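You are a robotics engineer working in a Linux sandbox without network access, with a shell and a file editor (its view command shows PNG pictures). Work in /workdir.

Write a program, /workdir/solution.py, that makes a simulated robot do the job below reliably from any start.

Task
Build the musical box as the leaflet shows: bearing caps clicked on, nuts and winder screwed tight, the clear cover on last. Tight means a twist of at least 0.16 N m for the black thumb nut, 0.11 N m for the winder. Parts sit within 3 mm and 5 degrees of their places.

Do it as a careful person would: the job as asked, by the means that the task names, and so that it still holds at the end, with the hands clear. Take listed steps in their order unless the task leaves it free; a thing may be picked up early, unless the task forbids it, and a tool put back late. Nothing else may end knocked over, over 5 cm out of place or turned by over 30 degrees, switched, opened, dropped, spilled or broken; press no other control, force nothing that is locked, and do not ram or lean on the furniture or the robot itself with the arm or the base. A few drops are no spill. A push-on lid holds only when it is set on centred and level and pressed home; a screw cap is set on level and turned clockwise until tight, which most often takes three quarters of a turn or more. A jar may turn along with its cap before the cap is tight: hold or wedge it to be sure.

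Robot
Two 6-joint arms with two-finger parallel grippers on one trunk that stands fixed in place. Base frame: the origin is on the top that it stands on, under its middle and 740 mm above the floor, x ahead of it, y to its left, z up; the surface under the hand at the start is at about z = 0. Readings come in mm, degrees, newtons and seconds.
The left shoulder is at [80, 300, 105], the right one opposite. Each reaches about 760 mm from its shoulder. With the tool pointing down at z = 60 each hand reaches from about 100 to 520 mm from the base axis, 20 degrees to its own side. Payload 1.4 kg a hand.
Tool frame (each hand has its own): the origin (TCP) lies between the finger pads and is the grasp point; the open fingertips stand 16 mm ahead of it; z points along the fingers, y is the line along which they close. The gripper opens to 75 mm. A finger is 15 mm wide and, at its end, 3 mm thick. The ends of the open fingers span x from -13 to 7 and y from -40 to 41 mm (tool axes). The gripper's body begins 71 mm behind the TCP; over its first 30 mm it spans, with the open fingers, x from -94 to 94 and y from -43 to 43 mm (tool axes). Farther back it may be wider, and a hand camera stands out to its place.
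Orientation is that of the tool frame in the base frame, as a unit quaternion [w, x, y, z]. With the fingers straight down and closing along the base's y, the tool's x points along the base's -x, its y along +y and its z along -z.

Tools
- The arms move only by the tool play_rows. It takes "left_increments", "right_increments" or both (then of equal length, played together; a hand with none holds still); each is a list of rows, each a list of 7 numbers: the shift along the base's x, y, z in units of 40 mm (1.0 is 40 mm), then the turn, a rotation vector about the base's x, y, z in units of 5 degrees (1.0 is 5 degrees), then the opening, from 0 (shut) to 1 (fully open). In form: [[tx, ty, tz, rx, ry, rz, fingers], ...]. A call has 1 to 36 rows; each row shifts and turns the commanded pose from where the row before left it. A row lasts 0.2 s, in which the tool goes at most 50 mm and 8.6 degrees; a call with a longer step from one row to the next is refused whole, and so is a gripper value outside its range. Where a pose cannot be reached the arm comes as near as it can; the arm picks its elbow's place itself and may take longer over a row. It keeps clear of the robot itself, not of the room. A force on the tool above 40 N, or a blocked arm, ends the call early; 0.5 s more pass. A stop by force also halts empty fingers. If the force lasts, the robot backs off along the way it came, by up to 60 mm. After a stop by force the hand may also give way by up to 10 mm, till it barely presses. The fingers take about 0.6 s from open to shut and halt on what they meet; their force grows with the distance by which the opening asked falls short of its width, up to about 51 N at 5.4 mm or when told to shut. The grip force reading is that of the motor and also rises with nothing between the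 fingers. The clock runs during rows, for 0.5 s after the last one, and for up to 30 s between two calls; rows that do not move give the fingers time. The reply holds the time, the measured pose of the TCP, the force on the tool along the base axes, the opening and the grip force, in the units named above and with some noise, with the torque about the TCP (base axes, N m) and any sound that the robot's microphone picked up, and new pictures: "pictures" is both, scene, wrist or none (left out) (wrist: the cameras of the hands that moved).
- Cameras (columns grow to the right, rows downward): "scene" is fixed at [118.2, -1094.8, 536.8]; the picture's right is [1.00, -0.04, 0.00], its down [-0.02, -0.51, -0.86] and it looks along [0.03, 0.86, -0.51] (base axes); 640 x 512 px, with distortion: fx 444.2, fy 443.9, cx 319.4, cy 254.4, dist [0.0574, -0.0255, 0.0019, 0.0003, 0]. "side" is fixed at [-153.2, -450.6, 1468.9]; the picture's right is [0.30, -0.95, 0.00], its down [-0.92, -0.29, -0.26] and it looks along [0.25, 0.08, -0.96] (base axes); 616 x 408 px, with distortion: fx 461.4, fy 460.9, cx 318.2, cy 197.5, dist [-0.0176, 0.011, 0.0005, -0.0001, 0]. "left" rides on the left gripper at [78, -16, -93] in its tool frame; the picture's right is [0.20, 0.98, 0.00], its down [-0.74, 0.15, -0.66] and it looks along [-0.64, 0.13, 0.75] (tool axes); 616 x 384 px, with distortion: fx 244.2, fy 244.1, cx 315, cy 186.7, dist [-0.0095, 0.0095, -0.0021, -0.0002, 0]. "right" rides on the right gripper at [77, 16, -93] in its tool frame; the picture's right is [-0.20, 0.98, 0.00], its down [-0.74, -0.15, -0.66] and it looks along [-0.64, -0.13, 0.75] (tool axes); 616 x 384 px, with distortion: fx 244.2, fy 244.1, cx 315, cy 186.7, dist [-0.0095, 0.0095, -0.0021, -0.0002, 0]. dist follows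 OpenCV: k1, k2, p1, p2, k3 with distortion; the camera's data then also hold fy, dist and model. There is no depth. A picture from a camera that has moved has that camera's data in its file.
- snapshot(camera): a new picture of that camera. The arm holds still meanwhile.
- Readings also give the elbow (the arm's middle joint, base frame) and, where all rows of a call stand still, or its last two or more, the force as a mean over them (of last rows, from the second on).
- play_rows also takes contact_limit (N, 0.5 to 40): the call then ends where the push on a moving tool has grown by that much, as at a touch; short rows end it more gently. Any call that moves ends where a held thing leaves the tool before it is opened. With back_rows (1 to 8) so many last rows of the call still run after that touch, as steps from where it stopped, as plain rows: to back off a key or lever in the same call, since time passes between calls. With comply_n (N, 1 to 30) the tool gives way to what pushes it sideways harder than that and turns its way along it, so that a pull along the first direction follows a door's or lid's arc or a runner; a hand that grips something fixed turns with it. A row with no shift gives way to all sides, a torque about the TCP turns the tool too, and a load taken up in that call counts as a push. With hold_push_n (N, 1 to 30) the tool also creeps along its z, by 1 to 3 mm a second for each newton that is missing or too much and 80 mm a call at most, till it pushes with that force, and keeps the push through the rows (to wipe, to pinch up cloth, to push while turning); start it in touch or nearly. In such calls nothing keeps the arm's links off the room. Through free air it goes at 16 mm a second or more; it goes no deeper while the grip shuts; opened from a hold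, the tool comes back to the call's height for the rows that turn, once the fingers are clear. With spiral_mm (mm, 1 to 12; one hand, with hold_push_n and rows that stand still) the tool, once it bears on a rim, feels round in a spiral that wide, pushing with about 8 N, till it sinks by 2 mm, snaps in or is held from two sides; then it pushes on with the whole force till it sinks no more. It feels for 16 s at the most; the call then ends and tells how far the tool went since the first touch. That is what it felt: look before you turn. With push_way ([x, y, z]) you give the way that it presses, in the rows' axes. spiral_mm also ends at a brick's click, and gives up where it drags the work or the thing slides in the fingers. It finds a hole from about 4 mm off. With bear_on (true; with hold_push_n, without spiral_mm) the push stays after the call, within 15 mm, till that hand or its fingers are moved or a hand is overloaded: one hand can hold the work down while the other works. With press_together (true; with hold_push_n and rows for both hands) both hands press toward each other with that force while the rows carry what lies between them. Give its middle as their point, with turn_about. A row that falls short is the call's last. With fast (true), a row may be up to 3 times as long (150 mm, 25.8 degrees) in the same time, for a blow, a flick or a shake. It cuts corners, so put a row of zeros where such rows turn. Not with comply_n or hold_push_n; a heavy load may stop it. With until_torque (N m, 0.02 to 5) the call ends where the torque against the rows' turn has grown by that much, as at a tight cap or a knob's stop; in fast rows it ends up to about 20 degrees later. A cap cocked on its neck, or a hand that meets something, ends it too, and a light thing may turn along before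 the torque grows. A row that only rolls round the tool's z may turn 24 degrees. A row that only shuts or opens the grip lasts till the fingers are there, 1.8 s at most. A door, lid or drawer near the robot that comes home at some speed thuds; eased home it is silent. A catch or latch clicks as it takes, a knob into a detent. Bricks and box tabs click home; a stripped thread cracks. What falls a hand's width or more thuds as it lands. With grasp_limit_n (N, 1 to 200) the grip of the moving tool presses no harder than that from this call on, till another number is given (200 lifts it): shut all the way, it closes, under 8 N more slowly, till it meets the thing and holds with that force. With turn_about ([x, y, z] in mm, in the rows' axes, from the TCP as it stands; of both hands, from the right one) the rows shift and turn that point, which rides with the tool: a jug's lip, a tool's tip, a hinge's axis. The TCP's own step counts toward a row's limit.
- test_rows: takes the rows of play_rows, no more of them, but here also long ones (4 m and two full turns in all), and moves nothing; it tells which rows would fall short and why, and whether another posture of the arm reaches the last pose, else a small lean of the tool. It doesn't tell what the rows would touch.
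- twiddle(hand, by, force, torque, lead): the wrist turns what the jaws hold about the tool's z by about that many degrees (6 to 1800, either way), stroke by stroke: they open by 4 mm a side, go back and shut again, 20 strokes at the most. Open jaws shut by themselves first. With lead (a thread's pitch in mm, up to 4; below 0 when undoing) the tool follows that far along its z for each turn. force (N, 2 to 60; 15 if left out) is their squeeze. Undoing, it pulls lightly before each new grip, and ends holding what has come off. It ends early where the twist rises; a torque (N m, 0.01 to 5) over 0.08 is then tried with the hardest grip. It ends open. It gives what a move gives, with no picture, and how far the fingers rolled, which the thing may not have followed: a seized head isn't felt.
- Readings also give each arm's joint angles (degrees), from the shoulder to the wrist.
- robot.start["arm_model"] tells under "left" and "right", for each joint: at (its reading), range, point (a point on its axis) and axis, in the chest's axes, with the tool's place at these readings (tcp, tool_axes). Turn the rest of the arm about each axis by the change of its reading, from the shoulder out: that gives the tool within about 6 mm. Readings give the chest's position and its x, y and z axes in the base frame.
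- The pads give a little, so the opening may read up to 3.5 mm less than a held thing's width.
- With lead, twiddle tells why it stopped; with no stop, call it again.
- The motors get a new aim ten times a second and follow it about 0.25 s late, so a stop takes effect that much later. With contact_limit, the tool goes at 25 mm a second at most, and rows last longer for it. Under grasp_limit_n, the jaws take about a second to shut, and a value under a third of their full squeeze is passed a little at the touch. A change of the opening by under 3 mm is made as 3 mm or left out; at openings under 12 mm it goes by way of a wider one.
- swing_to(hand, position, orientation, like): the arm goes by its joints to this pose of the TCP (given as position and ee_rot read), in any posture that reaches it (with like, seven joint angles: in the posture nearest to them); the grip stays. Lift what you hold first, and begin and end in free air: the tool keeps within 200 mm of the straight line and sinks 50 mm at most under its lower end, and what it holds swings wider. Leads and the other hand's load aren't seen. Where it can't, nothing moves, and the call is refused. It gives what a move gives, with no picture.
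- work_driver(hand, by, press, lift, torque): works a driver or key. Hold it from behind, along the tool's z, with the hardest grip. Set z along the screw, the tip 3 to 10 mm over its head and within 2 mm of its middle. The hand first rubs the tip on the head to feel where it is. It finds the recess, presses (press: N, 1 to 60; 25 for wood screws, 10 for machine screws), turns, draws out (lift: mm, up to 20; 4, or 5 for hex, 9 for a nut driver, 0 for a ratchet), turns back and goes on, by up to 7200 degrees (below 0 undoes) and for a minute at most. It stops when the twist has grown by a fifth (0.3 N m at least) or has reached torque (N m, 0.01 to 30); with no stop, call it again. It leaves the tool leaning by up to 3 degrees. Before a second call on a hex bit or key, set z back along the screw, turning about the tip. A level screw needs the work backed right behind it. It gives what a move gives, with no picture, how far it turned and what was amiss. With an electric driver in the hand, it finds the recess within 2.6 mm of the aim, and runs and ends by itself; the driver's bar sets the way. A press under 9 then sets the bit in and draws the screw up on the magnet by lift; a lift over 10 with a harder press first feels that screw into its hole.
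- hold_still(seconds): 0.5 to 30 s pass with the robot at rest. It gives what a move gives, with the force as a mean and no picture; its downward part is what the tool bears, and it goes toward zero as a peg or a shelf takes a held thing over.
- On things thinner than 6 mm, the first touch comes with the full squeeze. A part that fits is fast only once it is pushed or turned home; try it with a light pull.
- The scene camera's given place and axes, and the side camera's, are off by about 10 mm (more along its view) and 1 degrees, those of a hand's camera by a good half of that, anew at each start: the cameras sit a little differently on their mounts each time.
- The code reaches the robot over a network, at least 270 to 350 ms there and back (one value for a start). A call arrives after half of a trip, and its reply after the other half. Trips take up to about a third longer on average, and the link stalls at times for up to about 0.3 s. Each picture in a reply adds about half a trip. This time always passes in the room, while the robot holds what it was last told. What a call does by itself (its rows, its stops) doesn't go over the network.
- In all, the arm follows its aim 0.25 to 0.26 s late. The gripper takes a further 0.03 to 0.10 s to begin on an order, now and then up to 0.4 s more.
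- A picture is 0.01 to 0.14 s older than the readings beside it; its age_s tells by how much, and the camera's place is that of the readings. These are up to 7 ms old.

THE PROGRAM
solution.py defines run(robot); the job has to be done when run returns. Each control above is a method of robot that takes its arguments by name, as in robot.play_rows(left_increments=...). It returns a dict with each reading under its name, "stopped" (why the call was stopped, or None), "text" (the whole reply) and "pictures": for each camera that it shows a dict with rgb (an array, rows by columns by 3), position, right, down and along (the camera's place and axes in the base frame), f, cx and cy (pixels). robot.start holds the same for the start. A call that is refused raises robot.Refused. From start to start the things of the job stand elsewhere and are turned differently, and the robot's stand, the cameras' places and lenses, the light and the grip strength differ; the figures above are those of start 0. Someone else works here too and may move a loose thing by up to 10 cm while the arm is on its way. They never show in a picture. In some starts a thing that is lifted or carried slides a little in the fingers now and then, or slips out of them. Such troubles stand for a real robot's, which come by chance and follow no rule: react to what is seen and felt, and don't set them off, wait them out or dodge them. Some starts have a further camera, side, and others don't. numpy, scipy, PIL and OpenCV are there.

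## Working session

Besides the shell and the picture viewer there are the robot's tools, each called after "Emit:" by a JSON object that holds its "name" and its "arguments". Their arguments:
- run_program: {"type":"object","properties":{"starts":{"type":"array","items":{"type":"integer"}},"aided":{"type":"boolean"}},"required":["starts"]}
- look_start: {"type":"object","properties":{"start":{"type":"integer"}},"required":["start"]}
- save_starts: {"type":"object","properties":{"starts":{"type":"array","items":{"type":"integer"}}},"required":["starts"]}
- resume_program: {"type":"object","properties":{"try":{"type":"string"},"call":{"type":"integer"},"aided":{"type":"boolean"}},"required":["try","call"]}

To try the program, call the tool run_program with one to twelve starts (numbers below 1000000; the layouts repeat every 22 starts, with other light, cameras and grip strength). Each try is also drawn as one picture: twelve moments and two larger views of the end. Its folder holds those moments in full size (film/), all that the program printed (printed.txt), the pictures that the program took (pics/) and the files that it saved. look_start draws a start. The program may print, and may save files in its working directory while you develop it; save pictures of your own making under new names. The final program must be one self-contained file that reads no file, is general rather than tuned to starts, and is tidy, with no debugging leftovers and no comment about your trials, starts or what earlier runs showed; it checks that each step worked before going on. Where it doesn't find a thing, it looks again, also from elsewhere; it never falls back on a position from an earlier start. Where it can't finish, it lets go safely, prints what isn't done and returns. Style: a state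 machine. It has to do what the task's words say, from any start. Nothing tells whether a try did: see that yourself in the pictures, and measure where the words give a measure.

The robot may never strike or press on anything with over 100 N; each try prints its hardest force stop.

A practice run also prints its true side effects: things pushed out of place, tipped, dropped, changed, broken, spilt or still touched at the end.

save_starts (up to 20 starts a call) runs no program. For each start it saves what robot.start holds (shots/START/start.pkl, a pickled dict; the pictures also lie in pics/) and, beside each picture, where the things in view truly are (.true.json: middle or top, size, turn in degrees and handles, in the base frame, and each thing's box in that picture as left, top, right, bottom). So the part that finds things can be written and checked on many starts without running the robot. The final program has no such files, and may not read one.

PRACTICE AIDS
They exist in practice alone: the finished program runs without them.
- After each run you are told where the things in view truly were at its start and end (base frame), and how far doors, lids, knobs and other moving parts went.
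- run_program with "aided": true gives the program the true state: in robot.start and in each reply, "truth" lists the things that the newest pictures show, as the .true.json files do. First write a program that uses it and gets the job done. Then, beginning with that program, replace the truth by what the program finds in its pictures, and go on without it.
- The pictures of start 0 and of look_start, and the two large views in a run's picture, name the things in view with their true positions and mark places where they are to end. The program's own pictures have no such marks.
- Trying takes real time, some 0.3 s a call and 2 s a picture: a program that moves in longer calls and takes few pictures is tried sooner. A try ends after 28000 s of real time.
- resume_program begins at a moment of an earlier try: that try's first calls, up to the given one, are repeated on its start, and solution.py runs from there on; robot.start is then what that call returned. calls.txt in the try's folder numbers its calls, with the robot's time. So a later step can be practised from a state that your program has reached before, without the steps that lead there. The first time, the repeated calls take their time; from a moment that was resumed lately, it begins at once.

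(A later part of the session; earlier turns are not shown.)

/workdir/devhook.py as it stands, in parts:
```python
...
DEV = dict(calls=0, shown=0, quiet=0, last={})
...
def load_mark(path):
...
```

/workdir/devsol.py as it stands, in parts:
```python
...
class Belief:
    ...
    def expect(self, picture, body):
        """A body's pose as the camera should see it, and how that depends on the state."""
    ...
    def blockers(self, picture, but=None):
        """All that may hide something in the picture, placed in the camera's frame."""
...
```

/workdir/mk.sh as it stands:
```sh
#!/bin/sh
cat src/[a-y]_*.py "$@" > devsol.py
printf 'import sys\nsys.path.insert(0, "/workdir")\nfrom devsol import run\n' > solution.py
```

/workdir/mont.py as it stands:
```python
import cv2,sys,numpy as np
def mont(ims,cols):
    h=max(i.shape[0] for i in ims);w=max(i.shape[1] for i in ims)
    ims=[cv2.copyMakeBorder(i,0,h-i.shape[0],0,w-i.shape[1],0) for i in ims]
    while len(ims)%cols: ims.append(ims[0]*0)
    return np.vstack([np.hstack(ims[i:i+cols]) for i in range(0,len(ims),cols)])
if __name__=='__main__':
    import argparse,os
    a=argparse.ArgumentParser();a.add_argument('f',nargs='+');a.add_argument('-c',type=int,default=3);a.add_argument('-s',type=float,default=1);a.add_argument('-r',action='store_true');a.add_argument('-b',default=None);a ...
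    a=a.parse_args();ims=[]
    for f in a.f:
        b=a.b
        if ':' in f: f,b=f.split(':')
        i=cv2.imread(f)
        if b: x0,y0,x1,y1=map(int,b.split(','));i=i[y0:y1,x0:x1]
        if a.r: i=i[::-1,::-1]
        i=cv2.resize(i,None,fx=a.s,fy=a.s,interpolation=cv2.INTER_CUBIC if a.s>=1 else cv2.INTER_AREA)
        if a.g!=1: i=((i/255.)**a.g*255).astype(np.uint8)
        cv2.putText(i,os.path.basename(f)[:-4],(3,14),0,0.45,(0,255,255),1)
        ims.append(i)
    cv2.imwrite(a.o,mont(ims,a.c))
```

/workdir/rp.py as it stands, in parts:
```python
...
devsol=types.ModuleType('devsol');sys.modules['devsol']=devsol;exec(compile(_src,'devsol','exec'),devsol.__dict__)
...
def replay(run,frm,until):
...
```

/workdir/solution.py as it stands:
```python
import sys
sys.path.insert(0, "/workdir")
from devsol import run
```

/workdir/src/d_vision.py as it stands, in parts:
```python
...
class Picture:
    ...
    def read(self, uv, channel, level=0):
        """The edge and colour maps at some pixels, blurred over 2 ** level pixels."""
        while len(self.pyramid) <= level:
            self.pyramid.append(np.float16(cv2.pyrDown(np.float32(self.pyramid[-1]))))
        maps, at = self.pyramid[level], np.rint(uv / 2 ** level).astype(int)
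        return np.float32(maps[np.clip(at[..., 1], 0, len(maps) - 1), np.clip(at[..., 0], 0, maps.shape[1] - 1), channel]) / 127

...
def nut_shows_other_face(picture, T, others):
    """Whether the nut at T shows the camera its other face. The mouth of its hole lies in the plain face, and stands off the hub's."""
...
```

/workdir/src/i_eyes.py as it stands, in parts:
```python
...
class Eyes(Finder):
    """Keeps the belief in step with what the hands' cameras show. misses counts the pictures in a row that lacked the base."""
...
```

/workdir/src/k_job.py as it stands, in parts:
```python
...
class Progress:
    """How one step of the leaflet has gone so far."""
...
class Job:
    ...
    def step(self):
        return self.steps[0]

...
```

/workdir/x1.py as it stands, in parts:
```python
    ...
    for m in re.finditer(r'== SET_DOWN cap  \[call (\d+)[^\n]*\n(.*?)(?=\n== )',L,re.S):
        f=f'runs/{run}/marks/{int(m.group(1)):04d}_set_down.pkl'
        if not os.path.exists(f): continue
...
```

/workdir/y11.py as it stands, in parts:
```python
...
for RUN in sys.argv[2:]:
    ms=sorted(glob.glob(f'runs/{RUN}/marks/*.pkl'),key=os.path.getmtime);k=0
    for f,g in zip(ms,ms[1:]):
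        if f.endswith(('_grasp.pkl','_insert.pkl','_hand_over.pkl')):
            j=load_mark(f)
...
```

```bash
cd /workdir && cat > y13.py <<'EOF'
exec(open('rp.py').read())
import io,contextlib
devsol.Progress.screwings=0
N=[0];HIT=[]
def ce(self,picture,body):
    if body.name=='nut':
        T,o=self.belief.expect(picture,body)[0],self.belief.blockers(picture,body);N[0]+=1
        if nut_shows_other_face(picture,T,o): HIT.append((RUN[-3:],devsol.DEV['calls']))
Eyes.check_sides=ce
for RUN in sys.argv[1:]:
    ms=sorted(glob.glob(f'runs/{RUN}/marks/*.pkl'),key=os.path.getmtime);k=0
    for f,g in zip(ms,ms[1:]):
        if f.endswith(('_grasp.pkl','_insert.pkl','_hand_over.pkl','_set_down.pkl')):
            j=load_mark(f)
            if j.step.name in('barrel','winder'): break
            if j.step.name!='nut': continue
            a,b=int(os.path.basename(f)[:4]),int(os.path.basename(g)[:4]);k+=1
            if k>10: break
            try:
                with contextlib.redirect_stdout(io.StringIO()): replay(RUN,a,b)
            except Exception as e: print(RUN,a,repr(e)[:40])
print(N,HIT)
EOF
(OMP_NUM_THREADS=1 timeout 280 python y13.py 049_start244 049_start241 049_start246 048_start123 048_start220 048_start221 048_start222 048_start223 &
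OMP_NUM_THREADS=1 timeout 280 python y13.py 048_start224 048_start229 048_start240 046_start122 046_start124 046_start125 046_start126 046_start127 046_start128 046_start129; wait); ./mk.sh devhook.py; echo '{"resume":{"244":"049_start244/marks/0318_insert.pkl"},"patch":"job.steps=job.steps[:1];job.progress.screwings=0"}' > dev.json; sed -n 316,320p runs/049_start244/calls.txt | cut -c1-150; sed -n 190,210p devhook.py
```

```text
[97] [('244', 322), ('244', 325), ('241', 120), ('241', 121), ('241', 122), ('241', 125), ('241', 128), ('241', 139), ('241', 143), ('241', 144)]
[137] []
316 624.8 s play_rows
317 626.1 s play_rows
318 627.7 s play_rows
319 628.5 s test_rows
320 629.1 s test_rows
                log('   leg', r.name, l.arm.name, K.index(l.grip) if l.grip in K else '*', 'last' if l.last else l.rest[:3, 3] if l.rest is not None else '', 'part at', self.belief.where(self.part)[:3, 3], 'cpu %.1f' % (time.process_time() - t))
            return r
        return g
    return make
for _s in State:
    if _s is not State.DONE: wrap_method(Job, _s.name.lower(), _state(_s.name.lower()))
def run(robot):
    cfg = json.load(open('/workdir/dev.json')); start = os.getcwd().split('start')[-1].split('_')[0]; rec = Recorder(robot)
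    DEV['faults'] = cfg.get('faults', {}).get(start, []); DEV['moved'] = cfg.get('moved', {}).get(start, []); DEV['flipped'] = cfg.get('flipped', {}).get(start, [])
    if cfg.get('resume') and robot.start['t'] > 0:
        path = cfg['resume'][start]; job = load_mark('/workdir/runs/' + path); name = os.path.basename(path)[:-4]; DEV['calls'] = int(name[:4])
        for a in job.arms: a.robot = rec; a.note(robot.start)
        exec(cfg.get('patch', ''), globals(), dict(job=job))
        return job.run(State[name[5:].upper()])
    os.makedirs('rec', exist_ok=True); pickle.dump(robot.start, open('rec/start.pkl', 'wb')); job = Job(rec)
    if cfg.get('script'): return exec(open('/workdir/' + cfg['script']).read(), {**globals(), 'job': job, 'robot': robot})
    if start in cfg.get('subsets', {}): job.steps = [STEPS[i] for i in cfg['subsets'][start]]
    job.run()
```

Emit:
{"name": "resume_program", "arguments": {"try": "049_start244", "call": 318}}

```text
start 244: the program ran to its end; ended at 957 s after 411 calls; force stops 0; side effects: none; picture: runs/050_start244/film.png
truly, at the start (base frame, mm): pinned cylinder middle [219.0, -239.0, 20.0], turned -80.0 degrees; steel comb middle [298.0, -180.0, 17.0], turned -87.0 degrees; copper clamp bar middle [359.0, -177.0, 16.0], turned -87.0 degrees; spring barrel middle [193.0, -391.0, 11.0], turned 109.0 degrees; governor wheel middle [151.0, -307.0, 9.0], turned 44.0 degrees; air brake middle [432.0, -316.0, 12.0], turned -121.0 degrees; clear cover middle [441.0, 49.0, 50.0], turned -88.0 degrees; bearing cap middle [294.0, -384.0, 5.0], turned -23.0 degrees; bearing cap middle [446.0, -236.0, 5.0], turned -75.0 degrees; black thumb nut middle [329.0, -290.0, 7.0], turned 158.0 degrees; black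 thumb nut middle [420.0, -181.0, 7.0], turned -65.0 degrees; winder middle [119.0, -125.0, 6.0], turned -134.0 degrees; key block middle [412.0, 338.0, 29.0], turned -90.0 degrees; key block middle [255.0, 338.0, 29.0], turned -90.0 degrees; comb rest middle [318.0, -179.0, 7.0], turned -87.0 degrees; black piano key middle [358.0, 485.0, 15.0], turned -180.0 degrees
truly, at the end (base frame, mm): pinned cylinder middle [219.0, -239.0, 20.0], turned -80.0 degrees; steel comb middle [254.0, 34.0, 56.0], turned -91.0 degrees; copper clamp bar middle [240.0, 36.0, 61.0], turned -89.0 degrees; spring barrel middle [193.0, -391.0, 11.0], turned 109.0 degrees; governor wheel middle [151.0, -307.0, 9.0], turned 44.0 degrees; air brake middle [432.0, -316.0, 12.0], turned -121.0 degrees; clear cover middle [441.0, 49.0, 50.0], turned -88.0 degrees; bearing cap middle [294.0, -384.0, 5.0], turned -23.0 degrees; bearing cap middle [446.0, -236.0, 5.0], turned -75.0 degrees; black thumb nut middle [329.0, -290.0, 7.0], turned 158.0 degrees; black thumb nut middle [239.0, 67.0, 69.0], turned -128.0 degrees; winder middle [119.0, -125.0, 6.0], turned -134.0 degrees; black piano key middle [190.0, 485.0, 15.0], turned -180.0 degrees; black piano key middle [232.0, 485.0, 15.0], turned -180.0 degrees; black piano key middle [274.0, 485.0, 15.0], turned -180.0 degrees; key block middle [255.0, 338.0, 29.0], turned -90.0 degrees
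setback at call 321 insert nut it is the other way round
Setback with the nut: it is the other way round.
The musical box is built.
```

```bash
cd /workdir && echo '{}' > dev.json && ./mk.sh devhook.py && (OMP_NUM_THREADS=1 timeout 500 python mock.py 0 13 2>&1 | tail -4); cat src/[a-y]_*.py > solution.py && cp solution.py old/solution_051.py && python -c "import ast;ast.parse(open('solution.py').read())" && (python -m pyflakes solution.py 2>&1 | head); grep -n "open(\|pickle\|print(" solution.py | cut -c1-150; head -40 solution.py
```

```text
The musical box is built.
0 calls 580 t 756 cpu 39 tight {350: -3, 367: -2, 374: -2, 466: -9, 542: -4, 558: -6} tests 293
The musical box is built.
13 calls 732 t 891 cpu 36 tight {310: -3, 347: -2, 354: -2, 521: -9, 677: -4, 707: -6} tests 377
python3.13: No module named pyflakes
2882:        print(f"Setback{f' with the {self.step.name}' if self.calibrated and self.steps else ''}: {self.progress.trouble}.")
2907:                    print(f"While the {arm.name} arm got clear: {trouble}.")
2909:            print(f"Not done: {', '.join(step.name for step in self.steps)}. Stopped at the {self.step.name}: {self.progress.trouble}.")
2911:            print("The musical box is built.")
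import contextlib
import enum
import itertools
import math
import re

import cv2
import numpy as np
from scipy.spatial import ConvexHull
from scipy.spatial.transform import Rotation

# ---------------------------------------------------------------- geometry (mm, degrees)

X, Y, Z = np.eye(3)
DOWN = np.diag([-1.0, 1.0, -1.0])


def spin(vector):
    return Rotation.from_rotvec(np.asarray(vector, float), degrees=True).as_matrix()


def spin_of(R):
    return Rotation.from_matrix(R).as_rotvec(degrees=True)


def about(axis, angle):
    c, s = math.cos(math.radians(angle)), math.sin(math.radians(angle))
    i, j = (axis + 1) % 3, (axis + 2) % 3
    R = np.eye(3)
    R[i, i], R[i, j], R[j, i], R[j, j] = c, -s, s, c
    return R


def pose(R=None, p=(0, 0, 0)):
    T = np.eye(4)
    T[:3, 3] = p
    if R is not None:
        T[:3, :3] = R
    return T
```

Emit:
{"name": "run_program", "arguments": {"starts": [300,301,302,303,304,305,306,307,308,309,310,311]}}

```text
start 300: the program ran to its end; ended at 1527 s after 1209 calls; force stops 0; side effects: none; picture: runs/051_start300/film.png
truly, at the start (base frame, mm): pinned cylinder middle [91.0, -474.0, 15.0], turned -107.0 degrees; steel comb middle [374.0, -316.0, 17.0], turned -97.0 degrees; copper clamp bar middle [435.0, -323.0, 16.0], turned -97.0 degrees; spring barrel middle [300.0, -241.0, 11.0], turned -2.0 degrees; governor wheel middle [426.0, -426.0, 9.0], turned -72.0 degrees; air brake middle [340.0, -458.0, 12.0], turned -27.0 degrees; clear cover middle [437.0, -89.0, 50.0], turned -90.0 degrees; bearing cap middle [485.0, -243.0, 5.0], turned 57.0 degrees; bearing cap middle [273.0, -508.0, 5.0], turned 24.0 degrees; black thumb nut middle [482.0, -297.0, 7.0], turned -128.0 degrees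; black thumb nut middle [148.0, -215.0, 7.0], turned 19.0 degrees; winder middle [179.0, -450.0, 6.0], turned 27.0 degrees; key block middle [412.0, 238.0, 29.0], turned -90.0 degrees; comb rest middle [394.0, -318.0, 7.0], turned -97.0 degrees; black piano key middle [358.0, 385.0, 15.0], turned -180.0 degrees; black piano key middle [316.0, 385.0, 15.0], turned -180.0 degrees
truly, at the end (base frame, mm): pinned cylinder middle [297.0, -63.0, 58.0], turned -89.0 degrees; steel comb middle [253.0, -65.0, 56.0], turned -90.0 degrees; copper clamp bar middle [238.0, -65.0, 61.0], turned 90.0 degrees; spring barrel middle [249.0, 30.0, 45.0], turned -124.0 degrees; governor wheel middle [297.0, -152.0, 43.0], turned -161.0 degrees; air brake middle [253.0, -153.0, 49.0], turned 90.0 degrees; clear cover middle [275.0, -59.0, 74.0], turned -90.0 degrees; bearing cap middle [297.0, -127.0, 64.0], turned -89.0 degrees; bearing cap middle [296.0, 2.0, 64.0], turned 91.0 degrees; black thumb nut middle [239.0, -97.0, 69.0], turned -148.0 degrees; black thumb nut middle [238.0, -33.0, 69.0], turned -153.0 degrees; winder middle [250.0, 30.0, 71.0], turned 136.0 degrees; black piano key middle [190.0, 385.0, 15.0], turned -180.0 degrees; black piano key middle [232.0, 385.0, 15.0], turned -180.0 degrees; black piano key middle [274.0, 385.0, 15.0], turned -180.0 degrees; black piano key middle [316.0, 385.0, 15.0], turned -180.0 degrees
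Setback with the cap: the arm fell short.
Setback with the nut: it is not where it was.
Setback with the nut: it is not where it was.
The musical box is built.

start 301: the program ran to its end; ended at 1467 s after 863 calls; force stops 0; side effects: none; picture: runs/051_start301/film.png
truly, at the start (base frame, mm): pinned cylinder middle [31.0, -103.0, 15.0], turned 16.0 degrees; steel comb middle [373.0, -101.0, 17.0], turned -93.0 degrees; copper clamp bar middle [434.0, -105.0, 16.0], turned -93.0 degrees; spring barrel middle [425.0, -241.0, 11.0], turned 5.0 degrees; governor wheel middle [283.0, -257.0, 9.0], turned 151.0 degrees; air brake middle [286.0, -62.0, 12.0], turned 150.0 degrees; clear cover middle [443.0, 127.0, 50.0], turned -89.0 degrees; bearing cap middle [475.0, -168.0, 5.0], turned -179.0 degrees; bearing cap middle [71.0, -171.0, 5.0], turned 177.0 degrees; black thumb nut middle [179.0, -191.0, 7.0], turned 122.0 degrees; black thumb nut middle [398.0, -303.0, 7.0], turned -132.0 degrees; winder middle [310.0, -198.0, 6.0], turned -43.0 degrees; key block middle [412.0, 438.0, 29.0], turned -90.0 degrees; key block middle [255.0, 438.0, 29.0], turned -90.0 degrees; musical box base middle [275.0, 140.0, 37.0], turned -90.0 degrees; comb rest middle [393.0, -102.0, 7.0], turned -93.0 degrees
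truly, at the end (base frame, mm): pinned cylinder middle [297.0, 137.0, 58.0], turned -90.0 degrees; steel comb middle [253.0, 135.0, 56.0], turned -90.0 degrees; copper clamp bar middle [238.0, 135.0, 61.0], turned -90.0 degrees; spring barrel middle [251.0, 230.0, 45.0], turned -99.0 degrees; governor wheel middle [297.0, 48.0, 43.0], turned 150.0 degrees; air brake middle [253.0, 49.0, 49.0], turned 90.0 degrees; clear cover middle [276.0, 139.0, 74.0], turned -90.0 degrees; bearing cap middle [297.0, 73.0, 64.0], turned -91.0 degrees; bearing cap middle [297.0, 202.0, 64.0], turned 91.0 degrees; black thumb nut middle [239.0, 104.0, 69.0], turned -12.0 degrees; black thumb nut middle [239.0, 168.0, 69.0], turned 128.0 degrees; winder middle [251.0, 231.0, 71.0], turned -86.0 degrees; key block middle [255.0, 438.0, 29.0], turned -90.0 degrees; black piano key middle [232.0, 585.0, 15.0], turned -180.0 degrees; black piano key middle [274.0, 585.0, 15.0], turned -180.0 degrees; black piano key middle [316.0, 585.0, 15.0], turned -180.0 degrees
The musical box is built.

start 302: the program ran to its end; ended at 1391 s after 873 calls; force stops 0; side effects: none; picture: runs/051_start302/film.png
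truly, at the start (base frame, mm): pinned cylinder middle [118.0, -32.0, 20.0], turned -77.0 degrees; steel comb middle [383.0, -122.0, 17.0], turned -91.0 degrees; copper clamp bar middle [443.0, -124.0, 16.0], turned -91.0 degrees; spring barrel middle [215.0, -160.0, 11.0], turned -122.0 degrees; governor wheel middle [242.0, -41.0, 9.0], turned 117.0 degrees; air brake middle [328.0, -285.0, 12.0], turned -26.0 degrees; clear cover middle [448.0, 140.0, 50.0], turned -90.0 degrees; bearing cap middle [419.0, -262.0, 5.0], turned 175.0 degrees; bearing cap middle [432.0, -13.0, 5.0], turned 4.0 degrees; black thumb nut middle [290.0, -188.0, 7.0], turned -150.0 degrees; black thumb nut middle [200.0, -242.0, 7.0], turned -83.0 degrees; winder middle [50.0, -156.0, 6.0], turned 122.0 degrees; key block middle [412.0, 438.0, 29.0], turned -90.0 degrees; comb rest middle [402.0, -123.0, 7.0], turned -91.0 degrees; key block middle [255.0, 438.0, 29.0], turned -90.0 degrees; musical box base middle [275.0, 140.0, 37.0], turned -90.0 degrees
truly, at the end (base frame, mm): pinned cylinder middle [298.0, 137.0, 58.0], turned -90.0 degrees; steel comb middle [254.0, 135.0, 56.0], turned -90.0 degrees; copper clamp bar middle [239.0, 135.0, 61.0], turned -90.0 degrees; spring barrel middle [251.0, 230.0, 45.0], turned 159.0 degrees; governor wheel middle [297.0, 48.0, 43.0], turned -13.0 degrees; air brake middle [253.0, 48.0, 49.0], turned 89.0 degrees; clear cover middle [275.0, 140.0, 74.0], turned -90.0 degrees; bearing cap middle [297.0, 202.0, 64.0], turned 89.0 degrees; bearing cap middle [297.0, 73.0, 64.0], turned -90.0 degrees; black thumb nut middle [239.0, 103.0, 69.0], turned 95.0 degrees; black thumb nut middle [239.0, 167.0, 69.0], turned 155.0 degrees;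 winder middle [251.0, 230.0, 71.0], turned -114.0 degrees; key block middle [255.0, 438.0, 29.0], turned -90.0 degrees; black piano key middle [190.0, 585.0, 15.0], turned -180.0 degrees; black piano key middle [232.0, 585.0, 15.0], turned -180.0 degrees; black piano key middle [274.0, 585.0, 15.0], turned -180.0 degrees
The musical box is built.

start 303: the program ran to its end; ended at 1398 s after 753 calls; force stops 0; side effects: none; picture: runs/051_start303/film.png
truly, at the start (base frame, mm): pinned cylinder middle [187.0, -177.0, 15.0], turned -4.0 degrees; steel comb middle [324.0, -141.0, 17.0], turned -119.0 degrees; copper clamp bar middle [377.0, -171.0, 16.0], turned -119.0 degrees; spring barrel middle [305.0, -259.0, 11.0], turned -5.0 degrees; governor wheel middle [182.0, -277.0, 9.0], turned 170.0 degrees; air brake middle [337.0, -313.0, 12.0], turned 166.0 degrees; clear cover middle [443.0, 147.0, 50.0], turned -89.0 degrees; bearing cap middle [140.0, -27.0, 5.0], turned 72.0 degrees; bearing cap middle [460.0, -129.0, 5.0], turned -136.0 degrees; black thumb nut middle [249.0, -286.0, 7.0], turned -61.0 degrees; black thumb nut middle [327.0, -49.0, 7.0], turned 132.0 degrees; winder middle [484.0, -40.0, 6.0], turned -165.0 degrees; key block middle [412.0, 438.0, 29.0], turned -90.0 degrees; comb rest middle [342.0, -151.0, 7.0], turned -119.0 degrees; key block middle [255.0, 438.0, 29.0], turned -90.0 degrees; musical box base middle [275.0, 140.0, 37.0], turned -90.0 degrees
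truly, at the end (base frame, mm): pinned cylinder middle [297.0, 137.0, 58.0], turned -90.0 degrees; steel comb middle [254.0, 135.0, 56.0], turned -90.0 degrees; copper clamp bar middle [238.0, 135.0, 61.0], turned -90.0 degrees; spring barrel middle [251.0, 231.0, 45.0], turned -6.0 degrees; governor wheel middle [297.0, 49.0, 43.0], turned 49.0 degrees; air brake middle [253.0, 48.0, 49.0], turned -91.0 degrees; clear cover middle [276.0, 140.0, 74.0], turned -90.0 degrees; bearing cap middle [297.0, 202.0, 64.0], turned 89.0 degrees; bearing cap middle [297.0, 73.0, 64.0], turned 89.0 degrees; black thumb nut middle [239.0, 168.0, 69.0], turned -105.0 degrees; black thumb nut middle [239.0, 104.0, 69.0], turned 117.0 degrees; winder middle [251.0, 231.0, 71.0], turned -34.0 degrees; black piano key middle [190.0, 585.0, 15.0], turned -180.0 degrees; key block middle [255.0, 438.0, 29.0], turned -90.0 degrees; black piano key middle [232.0, 585.0, 15.0], turned -180.0 degrees; black piano key middle [274.0, 585.0, 15.0], turned -180.0 degrees
The musical box is built.

start 304: the program ran to its end; ended at 1234 s after 580 calls; force stops 0; side effects: none; picture: runs/051_start304/film.png
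truly, at the start (base frame, mm): pinned cylinder middle [104.0, 11.0, 20.0], turned -82.0 degrees; steel comb middle [405.0, -125.0, 17.0], turned -67.0 degrees; copper clamp bar middle [461.0, -101.0, 16.0], turned -67.0 degrees; spring barrel middle [251.0, -94.0, 11.0], turned 41.0 degrees; governor wheel middle [135.0, -119.0, 9.0], turned 167.0 degrees; air brake middle [382.0, -261.0, 12.0], turned 106.0 degrees; clear cover middle [443.0, 163.0, 50.0], turned -92.0 degrees; bearing cap middle [323.0, -27.0, 5.0], turned 43.0 degrees; bearing cap middle [314.0, -243.0, 5.0], turned -136.0 degrees; black thumb nut middle [222.0, -207.0, 7.0], turned -178.0 degrees; black thumb nut middle [292.0, -156.0, 7.0], turned -139.0 degrees; winder middle [420.0, 0.0, 6.0], turned -17.0 degrees; key block middle [412.0, 438.0, 29.0], turned -90.0 degrees; comb rest middle [423.0, -117.0, 7.0], turned -67.0 degrees; key block middle [255.0, 438.0, 29.0], turned -90.0 degrees; musical box base middle [275.0, 140.0, 37.0], turned -90.0 degrees
truly, at the end (base frame, mm): pinned cylinder middle [297.0, 137.0, 58.0], turned -90.0 degrees; steel comb middle [253.0, 136.0, 56.0], turned -90.0 degrees; copper clamp bar middle [238.0, 136.0, 61.0], turned 90.0 degrees; spring barrel middle [250.0, 230.0, 45.0], turned 84.0 degrees; governor wheel middle [296.0, 48.0, 43.0], turned 117.0 degrees; air brake middle [252.0, 49.0, 49.0], turned -90.0 degrees; clear cover middle [275.0, 140.0, 74.0], turned -90.0 degrees; bearing cap middle [296.0, 202.0, 64.0], turned 90.0 degrees; bearing cap middle [296.0, 73.0, 64.0], turned -90.0 degrees; black thumb nut middle [238.0, 167.0, 69.0], turned 114.0 degrees; black thumb nut middle [238.0, 103.0, 69.0], turned 29.0 degrees; winder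 middle [250.0, 230.0, 71.0], turned -165.0 degrees; key block middle [412.0, 438.0, 29.0], turned -90.0 degrees; front strip middle [403.0, 610.0, 12.0], turned -90.0 degrees; fall board middle [447.0, 610.0, 15.0], turned -90.0 degrees; musical box base middle [274.0, 140.0, 37.0], turned -90.0 degrees
The musical box is built.

start 305: the program ran to its end; ended at 1214 s after 609 calls; force stops 0; side effects: none; picture: runs/051_start305/film.png
truly, at the start (base frame, mm): pinned cylinder middle [367.0, -617.0, 15.0], turned -12.0 degrees; steel comb middle [374.0, -382.0, 17.0], turned -91.0 degrees; copper clamp bar middle [435.0, -383.0, 16.0], turned -91.0 degrees; spring barrel middle [233.0, -527.0, 11.0], turned 177.0 degrees; governor wheel middle [131.0, -382.0, 9.0], turned -153.0 degrees; air brake middle [447.0, -476.0, 12.0], turned -67.0 degrees; clear cover middle [441.0, -185.0, 50.0], turned -88.0 degrees; bearing cap middle [392.0, -479.0, 5.0], turned 153.0 degrees; bearing cap middle [288.0, -521.0, 5.0], turned 178.0 degrees; black thumb nut middle [167.0, -589.0, 7.0], turned 115.0 degrees; black thumb nut middle [165.0, -234.0, 7.0], turned 7.0 degrees; winder middle [289.0, -357.0, 6.0], turned 38.0 degrees; front strip middle [403.0, 310.0, 12.0], turned -90.0 degrees; fall board middle [447.0, 310.0, 15.0], turned -90.0 degrees; black piano key middle [358.0, 285.0, 15.0], turned -180.0 degrees; black piano key middle [316.0, 285.0, 15.0], turned -180.0 degrees
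truly, at the end (base frame, mm): pinned cylinder middle [297.0, -164.0, 58.0], turned -90.0 degrees; steel comb middle [253.0, -165.0, 56.0], turned -90.0 degrees; copper clamp bar middle [238.0, -165.0, 61.0], turned 90.0 degrees; spring barrel middle [250.0, -70.0, 45.0], turned 131.0 degrees; governor wheel middle [296.0, -251.0, 43.0], turned 106.0 degrees; air brake middle [252.0, -252.0, 49.0], turned -90.0 degrees; clear cover middle [274.0, -161.0, 74.0], turned -90.0 degrees; bearing cap middle [296.0, -227.0, 64.0], turned -90.0 degrees; bearing cap middle [296.0, -98.0, 64.0], turned 90.0 degrees; black thumb nut middle [238.0, -197.0, 69.0], turned 132.0 degrees; black thumb nut middle [238.0, -133.0, 69.0], turned -1.0 degrees; winder middle [250.0, -70.0, 71.0], turned 136.0 degrees; cylinder rest middle [220.0, -400.0, 7.0], turned -90.0 degrees; black piano key middle [190.0, 285.0, 15.0], turned -180.0 degrees; black piano key middle [232.0, 285.0, 15.0], turned -180.0 degrees; black piano key middle [274.0, 285.0, 15.0], turned -180.0 degrees
Setback with the brake: it slipped out of the fingers.
Setback with the wheel: the arm was stopped on its way.
The musical box is built.

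start 306: the program ran to its end; ended at 1249 s after 616 calls; force stops 0; side effects: none; picture: runs/051_start306/film.png
truly, at the start (base frame, mm): pinned cylinder middle [62.0, -107.0, 18.0], turned 161.0 degrees; steel comb middle [313.0, -179.0, 17.0], turned -85.0 degrees; copper clamp bar middle [374.0, -173.0, 16.0], turned -85.0 degrees; spring barrel middle [227.0, -296.0, 11.0], turned -89.0 degrees; governor wheel middle [387.0, -318.0, 9.0], turned 157.0 degrees; air brake middle [425.0, -245.0, 12.0], turned 127.0 degrees; clear cover middle [448.0, 40.0, 50.0], turned -90.0 degrees; bearing cap middle [375.0, -375.0, 5.0], turned 16.0 degrees; bearing cap middle [188.0, -373.0, 5.0], turned 27.0 degrees; black thumb nut middle [186.0, -217.0, 7.0], turned 136.0 degrees; black thumb nut middle [322.0, -294.0, 7.0], turned 59.0 degrees; winder middle [451.0, -159.0, 6.0], turned 51.0 degrees; key block middle [412.0, 338.0, 29.0], turned -90.0 degrees; key block middle [255.0, 338.0, 29.0], turned -90.0 degrees; comb rest middle [333.0, -177.0, 7.0], turned -85.0 degrees; black piano key middle [358.0, 485.0, 15.0], turned -180.0 degrees
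truly, at the end (base frame, mm): pinned cylinder middle [297.0, 36.0, 58.0], turned -90.0 degrees; steel comb middle [253.0, 34.0, 56.0], turned -91.0 degrees; copper clamp bar middle [239.0, 36.0, 61.0], turned -90.0 degrees; spring barrel middle [250.0, 130.0, 45.0], turned -177.0 degrees; governor wheel middle [296.0, -52.0, 43.0], turned 99.0 degrees; air brake middle [253.0, -52.0, 49.0], turned -90.0 degrees; clear cover middle [275.0, 39.0, 74.0], turned -90.0 degrees; bearing cap middle [296.0, 102.0, 64.0], turned -89.0 degrees; bearing cap middle [297.0, -27.0, 64.0], turned -92.0 degrees; black thumb nut middle [238.0, 67.0, 69.0], turned 98.0 degrees; black thumb nut middle [239.0, 3.0, 69.0], turned -151.0 degrees; winder middle [250.0, 130.0, 71.0], turned 156.0 degrees; black piano key middle [190.0, 485.0, 15.0], turned -180.0 degrees; black piano key middle [232.0, 485.0, 15.0], turned -180.0 degrees; black piano key middle [274.0, 485.0, 15.0], turned -180.0 degrees; key block middle [255.0, 338.0, 29.0], turned -90.0 degrees
Setback with the brake: it is not where it was.
The musical box is built.

start 307: the program ran to its end; ended at 1318 s after 749 calls; force stops 0; side effects: none; picture: runs/051_start307/film.png
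truly, at the start (base frame, mm): pinned cylinder middle [22.0, -117.0, 18.0], turned 161.0 degrees; steel comb middle [369.0, -171.0, 17.0], turned -118.0 degrees; copper clamp bar middle [423.0, -200.0, 16.0], turned -118.0 degrees; spring barrel middle [264.0, -316.0, 11.0], turned -108.0 degrees; governor wheel middle [200.0, -243.0, 9.0], turned 55.0 degrees; air brake middle [226.0, -190.0, 12.0], turned 159.0 degrees; clear cover middle [386.0, 83.0, 50.0], turned -92.0 degrees; bearing cap middle [349.0, -291.0, 5.0], turned -123.0 degrees; bearing cap middle [197.0, -318.0, 5.0], turned 36.0 degrees; black thumb nut middle [234.0, -100.0, 7.0], turned 109.0 degrees; black thumb nut middle [324.0, -351.0, 7.0], turned -48.0 degrees; winder middle [182.0, -107.0, 6.0], turned 170.0 degrees; key block middle [362.0, 388.0, 29.0], turned -90.0 degrees; comb rest middle [386.0, -181.0, 7.0], turned -118.0 degrees; key block middle [205.0, 388.0, 29.0], turned -90.0 degrees; musical box leaflet middle [569.0, -110.0, 133.0], turned -90.0 degrees
truly, at the end (base frame, mm): pinned cylinder middle [246.0, 86.0, 58.0], turned -90.0 degrees; steel comb middle [203.0, 84.0, 56.0], turned -91.0 degrees; copper clamp bar middle [188.0, 85.0, 61.0], turned -90.0 degrees; spring barrel middle [200.0, 179.0, 45.0], turned -45.0 degrees; governor wheel middle [246.0, -3.0, 43.0], turned -77.0 degrees; air brake middle [202.0, -2.0, 49.0], turned -91.0 degrees; clear cover middle [224.0, 89.0, 74.0], turned -90.0 degrees; bearing cap middle [246.0, 151.0, 64.0], turned -87.0 degrees; bearing cap middle [246.0, 22.0, 64.0], turned -91.0 degrees; black thumb nut middle [188.0, 117.0, 69.0], turned -124.0 degrees; black thumb nut middle [188.0, 53.0, 69.0], turned 89.0 degrees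; winder middle [200.0, 180.0, 71.0], turned 45.0 degrees; key block middle [205.0, 388.0, 29.0], turned -90.0 degrees; black piano key middle [182.0, 535.0, 15.0], turned -180.0 degrees; black piano key middle [140.0, 535.0, 15.0], turned -180.0 degrees; black piano key middle [224.0, 535.0, 15.0], turned -180.0 degrees
The musical box is built.

start 308: the program ran to its end; ended at 1203 s after 662 calls; force stops 0; side effects: none; picture: runs/051_start308/film.png
truly, at the start (base frame, mm): pinned cylinder middle [12.0, -473.0, 15.0], turned -144.0 degrees; steel comb middle [375.0, -400.0, 17.0], turned -90.0 degrees; copper clamp bar middle [436.0, -400.0, 16.0], turned -90.0 degrees; spring barrel middle [143.0, -504.0, 11.0], turned 92.0 degrees; governor wheel middle [359.0, -519.0, 9.0], turned 63.0 degrees; air brake middle [383.0, -308.0, 12.0], turned -179.0 degrees; clear cover middle [442.0, -123.0, 50.0], turned -89.0 degrees; bearing cap middle [300.0, -350.0, 5.0], turned -164.0 degrees; bearing cap middle [303.0, -402.0, 5.0], turned 122.0 degrees; black thumb nut middle [74.0, -601.0, 7.0], turned 31.0 degrees; black thumb nut middle [477.0, -471.0, 7.0], turned 171.0 degrees; winder middle [391.0, -599.0, 6.0], turned -48.0 degrees; front strip middle [403.0, 310.0, 12.0], turned -90.0 degrees; fall board middle [447.0, 310.0, 15.0], turned -90.0 degrees; black piano key middle [358.0, 285.0, 15.0], turned -180.0 degrees; black piano key middle [316.0, 285.0, 15.0], turned -180.0 degrees
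truly, at the end (base frame, mm): pinned cylinder middle [296.0, -163.0, 58.0], turned -90.0 degrees; steel comb middle [252.0, -165.0, 56.0], turned -90.0 degrees; copper clamp bar middle [237.0, -166.0, 61.0], turned -90.0 degrees; spring barrel middle [249.0, -70.0, 45.0], turned 66.0 degrees; governor wheel middle [296.0, -252.0, 43.0], turned -9.0 degrees; air brake middle [252.0, -252.0, 49.0], turned -90.0 degrees; clear cover middle [275.0, -159.0, 74.0], turned -90.0 degrees; bearing cap middle [296.0, -98.0, 64.0], turned 91.0 degrees; bearing cap middle [296.0, -227.0, 64.0], turned -89.0 degrees; black thumb nut middle [238.0, -197.0, 69.0], turned 147.0 degrees; black thumb nut middle [238.0, -133.0, 69.0], turned 140.0 degrees; winder middle [250.0, -70.0, 71.0], turned -45.0 degrees; cylinder rest middle [220.0, -400.0, 7.0], turned -90.0 degrees; black piano key middle [190.0, 285.0, 15.0], turned -180.0 degrees; black piano key middle [232.0, 285.0, 15.0], turned -180.0 degrees; comb rest middle [397.0, -400.0, 7.0], turned -90.0 degrees
Setback with the bar: it slipped out of the fingers.
Setback with the nut: it is not where it was.
The musical box is built.

start 309: the program ran to its end; ended at 1507 s after 1063 calls; force stops 0; side effects: none; picture: runs/051_start309/film.png
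truly, at the start (base frame, mm): pinned cylinder middle [106.0, -73.0, 20.0], turned -73.0 degrees; steel comb middle [293.0, -117.0, 17.0], turned -95.0 degrees; copper clamp bar middle [353.0, -122.0, 16.0], turned -95.0 degrees; spring barrel middle [132.0, -248.0, 11.0], turned -88.0 degrees; governor wheel middle [429.0, -227.0, 9.0], turned -57.0 degrees; air brake middle [452.0, -37.0, 12.0], turned 20.0 degrees; clear cover middle [448.0, 140.0, 50.0], turned -90.0 degrees; bearing cap middle [329.0, -250.0, 5.0], turned 62.0 degrees; bearing cap middle [308.0, -30.0, 5.0], turned -81.0 degrees; black thumb nut middle [307.0, -203.0, 7.0], turned -46.0 degrees; black thumb nut middle [25.0, -142.0, 7.0], turned 6.0 degrees; winder middle [226.0, -223.0, 6.0], turned -151.0 degrees; key block middle [412.0, 438.0, 29.0], turned -90.0 degrees; key block middle [255.0, 438.0, 29.0], turned -90.0 degrees; musical box base middle [275.0, 140.0, 37.0], turned -90.0 degrees; comb rest middle [313.0, -118.0, 7.0], turned -95.0 degrees
truly, at the end (base frame, mm): pinned cylinder middle [297.0, 136.0, 58.0], turned -90.0 degrees; steel comb middle [253.0, 135.0, 56.0], turned -90.0 degrees; copper clamp bar middle [238.0, 135.0, 61.0], turned 90.0 degrees; spring barrel middle [251.0, 230.0, 45.0], turned -38.0 degrees; governor wheel middle [296.0, 48.0, 43.0], turned -12.0 degrees; air brake middle [252.0, 48.0, 49.0], turned 89.0 degrees; clear cover middle [276.0, 140.0, 74.0], turned -90.0 degrees; bearing cap middle [296.0, 73.0, 64.0], turned 89.0 degrees; bearing cap middle [297.0, 202.0, 64.0], turned -90.0 degrees; black thumb nut middle [239.0, 103.0, 69.0], turned 150.0 degrees; black thumb nut middle [239.0, 167.0, 69.0], turned -63.0 degrees; winder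 middle [251.0, 230.0, 71.0], turned -95.0 degrees; key block middle [412.0, 438.0, 29.0], turned -90.0 degrees; musical box base middle [275.0, 140.0, 37.0], turned -90.0 degrees
Setback with the nut: the arm fell short.
The musical box is built.

start 310: the program ran to its end; ended at 1357 s after 1001 calls; force stops 0; side effects: none; picture: runs/051_start310/film.png
truly, at the start (base frame, mm): pinned cylinder middle [219.0, -239.0, 20.0], turned -80.0 degrees; steel comb middle [298.0, -180.0, 17.0], turned -87.0 degrees; copper clamp bar middle [359.0, -177.0, 16.0], turned -87.0 degrees; spring barrel middle [193.0, -391.0, 11.0], turned 109.0 degrees; governor wheel middle [151.0, -307.0, 9.0], turned 44.0 degrees; air brake middle [432.0, -316.0, 12.0], turned -121.0 degrees; clear cover middle [441.0, 49.0, 50.0], turned -88.0 degrees; bearing cap middle [294.0, -384.0, 5.0], turned -23.0 degrees; bearing cap middle [446.0, -236.0, 5.0], turned -75.0 degrees; black thumb nut middle [329.0, -290.0, 7.0], turned 158.0 degrees; black thumb nut middle [420.0, -181.0, 7.0], turned -65.0 degrees; winder middle [119.0, -125.0, 6.0], turned -134.0 degrees; key block middle [412.0, 338.0, 29.0], turned -90.0 degrees; key block middle [255.0, 338.0, 29.0], turned -90.0 degrees; comb rest middle [318.0, -179.0, 7.0], turned -87.0 degrees; black piano key middle [358.0, 485.0, 15.0], turned -180.0 degrees
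truly, at the end (base frame, mm): pinned cylinder middle [297.0, 36.0, 58.0], turned -90.0 degrees; steel comb middle [255.0, 34.0, 56.0], turned -90.0 degrees; copper clamp bar middle [240.0, 35.0, 61.0], turned -90.0 degrees; spring barrel middle [252.0, 130.0, 45.0], turned -114.0 degrees; governor wheel middle [297.0, -52.0, 43.0], turned 43.0 degrees; air brake middle [253.0, -53.0, 49.0], turned -90.0 degrees; clear cover middle [275.0, 40.0, 74.0], turned -90.0 degrees; bearing cap middle [297.0, 101.0, 64.0], turned -90.0 degrees; bearing cap middle [297.0, -28.0, 64.0], turned 90.0 degrees; black thumb nut middle [239.0, 67.0, 69.0], turned 160.0 degrees; black thumb nut middle [239.0, 3.0, 69.0], turned -109.0 degrees; winder middle [251.0, 130.0, 71.0], turned 170.0 degrees; black piano key middle [190.0, 485.0, 15.0], turned -180.0 degrees; black piano key middle [232.0, 485.0, 15.0], turned -180.0 degrees; black piano key middle [274.0, 485.0, 15.0], turned -180.0 degrees; key block middle [255.0, 338.0, 29.0], turned -90.0 degrees
Setback with the comb: it is the other way round.
Setback with the barrel: it slipped out of the fingers.
Setback with the barrel: it is not where it was.
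The musical box is built.

start 311: the program ran to its end; ended at 1322 s after 810 calls; force stops 0; side effects: none; picture: runs/051_start311/film.png
truly, at the start (base frame, mm): pinned cylinder middle [113.0, 28.0, 15.0], turned -63.0 degrees; steel comb middle [375.0, -100.0, 17.0], turned -90.0 degrees; copper clamp bar middle [436.0, -100.0, 16.0], turned -90.0 degrees; spring barrel middle [116.0, -174.0, 11.0], turned 179.0 degrees; governor wheel middle [481.0, -119.0, 9.0], turned -49.0 degrees; air brake middle [355.0, -265.0, 12.0], turned -180.0 degrees; clear cover middle [441.0, 156.0, 50.0], turned -91.0 degrees; bearing cap middle [224.0, -206.0, 5.0], turned -132.0 degrees; bearing cap middle [320.0, -117.0, 5.0], turned -43.0 degrees; black thumb nut middle [321.0, -191.0, 7.0], turned 141.0 degrees; black thumb nut middle [300.0, -262.0, 7.0], turned 142.0 degrees; winder middle [437.0, -16.0, 6.0], turned -169.0 degrees; key block middle [412.0, 438.0, 29.0], turned -90.0 degrees; key block middle [255.0, 438.0, 29.0], turned -90.0 degrees; musical box base middle [275.0, 140.0, 37.0], turned -90.0 degrees; comb rest middle [395.0, -100.0, 7.0], turned -90.0 degrees
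truly, at the end (base frame, mm): pinned cylinder middle [296.0, 136.0, 58.0], turned -90.0 degrees; steel comb middle [252.0, 136.0, 56.0], turned -90.0 degrees; copper clamp bar middle [237.0, 136.0, 61.0], turned -90.0 degrees; spring barrel middle [250.0, 231.0, 45.0], turned -115.0 degrees; governor wheel middle [296.0, 48.0, 43.0], turned -35.0 degrees; air brake middle [252.0, 49.0, 49.0], turned -91.0 degrees; clear cover middle [275.0, 141.0, 74.0], turned -90.0 degrees; bearing cap middle [296.0, 73.0, 64.0], turned 90.0 degrees; bearing cap middle [296.0, 202.0, 64.0], turned 89.0 degrees; black thumb nut middle [238.0, 167.0, 69.0], turned 115.0 degrees; black thumb nut middle [238.0, 103.0, 69.0], turned -171.0 degrees; winder middle [250.0, 230.0, 71.0], turned 29.0 degrees; key block middle [255.0, 438.0, 29.0], turned -90.0 degrees; black piano key middle [190.0, 585.0, 15.0], turned -180.0 degrees; black piano key middle [232.0, 585.0, 15.0], turned -180.0 degrees; black piano key middle [274.0, 585.0, 15.0], turned -180.0 degrees
The musical box is built.
```

```bash
cd /workdir && cmp solution.py old/solution_051.py && echo "solution.py = the version run" && ls runs/051_start300 runs/051_start300/film && for d in runs/051_*; do echo "$d: $(grep -c . $d/printed.txt) lines; $(grep -i 'force\|crack\|thud' $d/calls.txt | wc -l)"; done; tail -3 runs/051_start305/calls.txt; python - <<'EOF'
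import cv2
im=cv2.imread('/workdir/runs/051_start305/film.png');print(im.shape)
EOF
```

```text
solution.py = the version run
runs/051_start300:
calls.txt
film
film.png
pics
printed.txt
solution.py

runs/051_start300/film:
00_0s.png
01_37s.png
02_112s.png
03_160s.png
04_227s.png
05_357s.png
06_501s.png
07_766s.png
08_902s.png
09_1064s.png
10_1321s.png
11_1527s.png
runs/051_start300: 4 lines; 0
runs/051_start301: 1 lines; 0
runs/051_start302: 1 lines; 0
runs/051_start303: 1 lines; 0
runs/051_start304: 1 lines; 0
runs/051_start305: 3 lines; 0
runs/051_start306: 2 lines; 0
runs/051_start307: 1 lines; 0
runs/051_start308: 3 lines; 0
runs/051_start309: 2 lines; 0
runs/051_start310: 4 lines; 0
runs/051_start311: 1 lines; 0
607 1208.5 s play_rows
608 1209.8 s test_rows
609 1214.1 s play_rows
(1000, 1280, 3)
```

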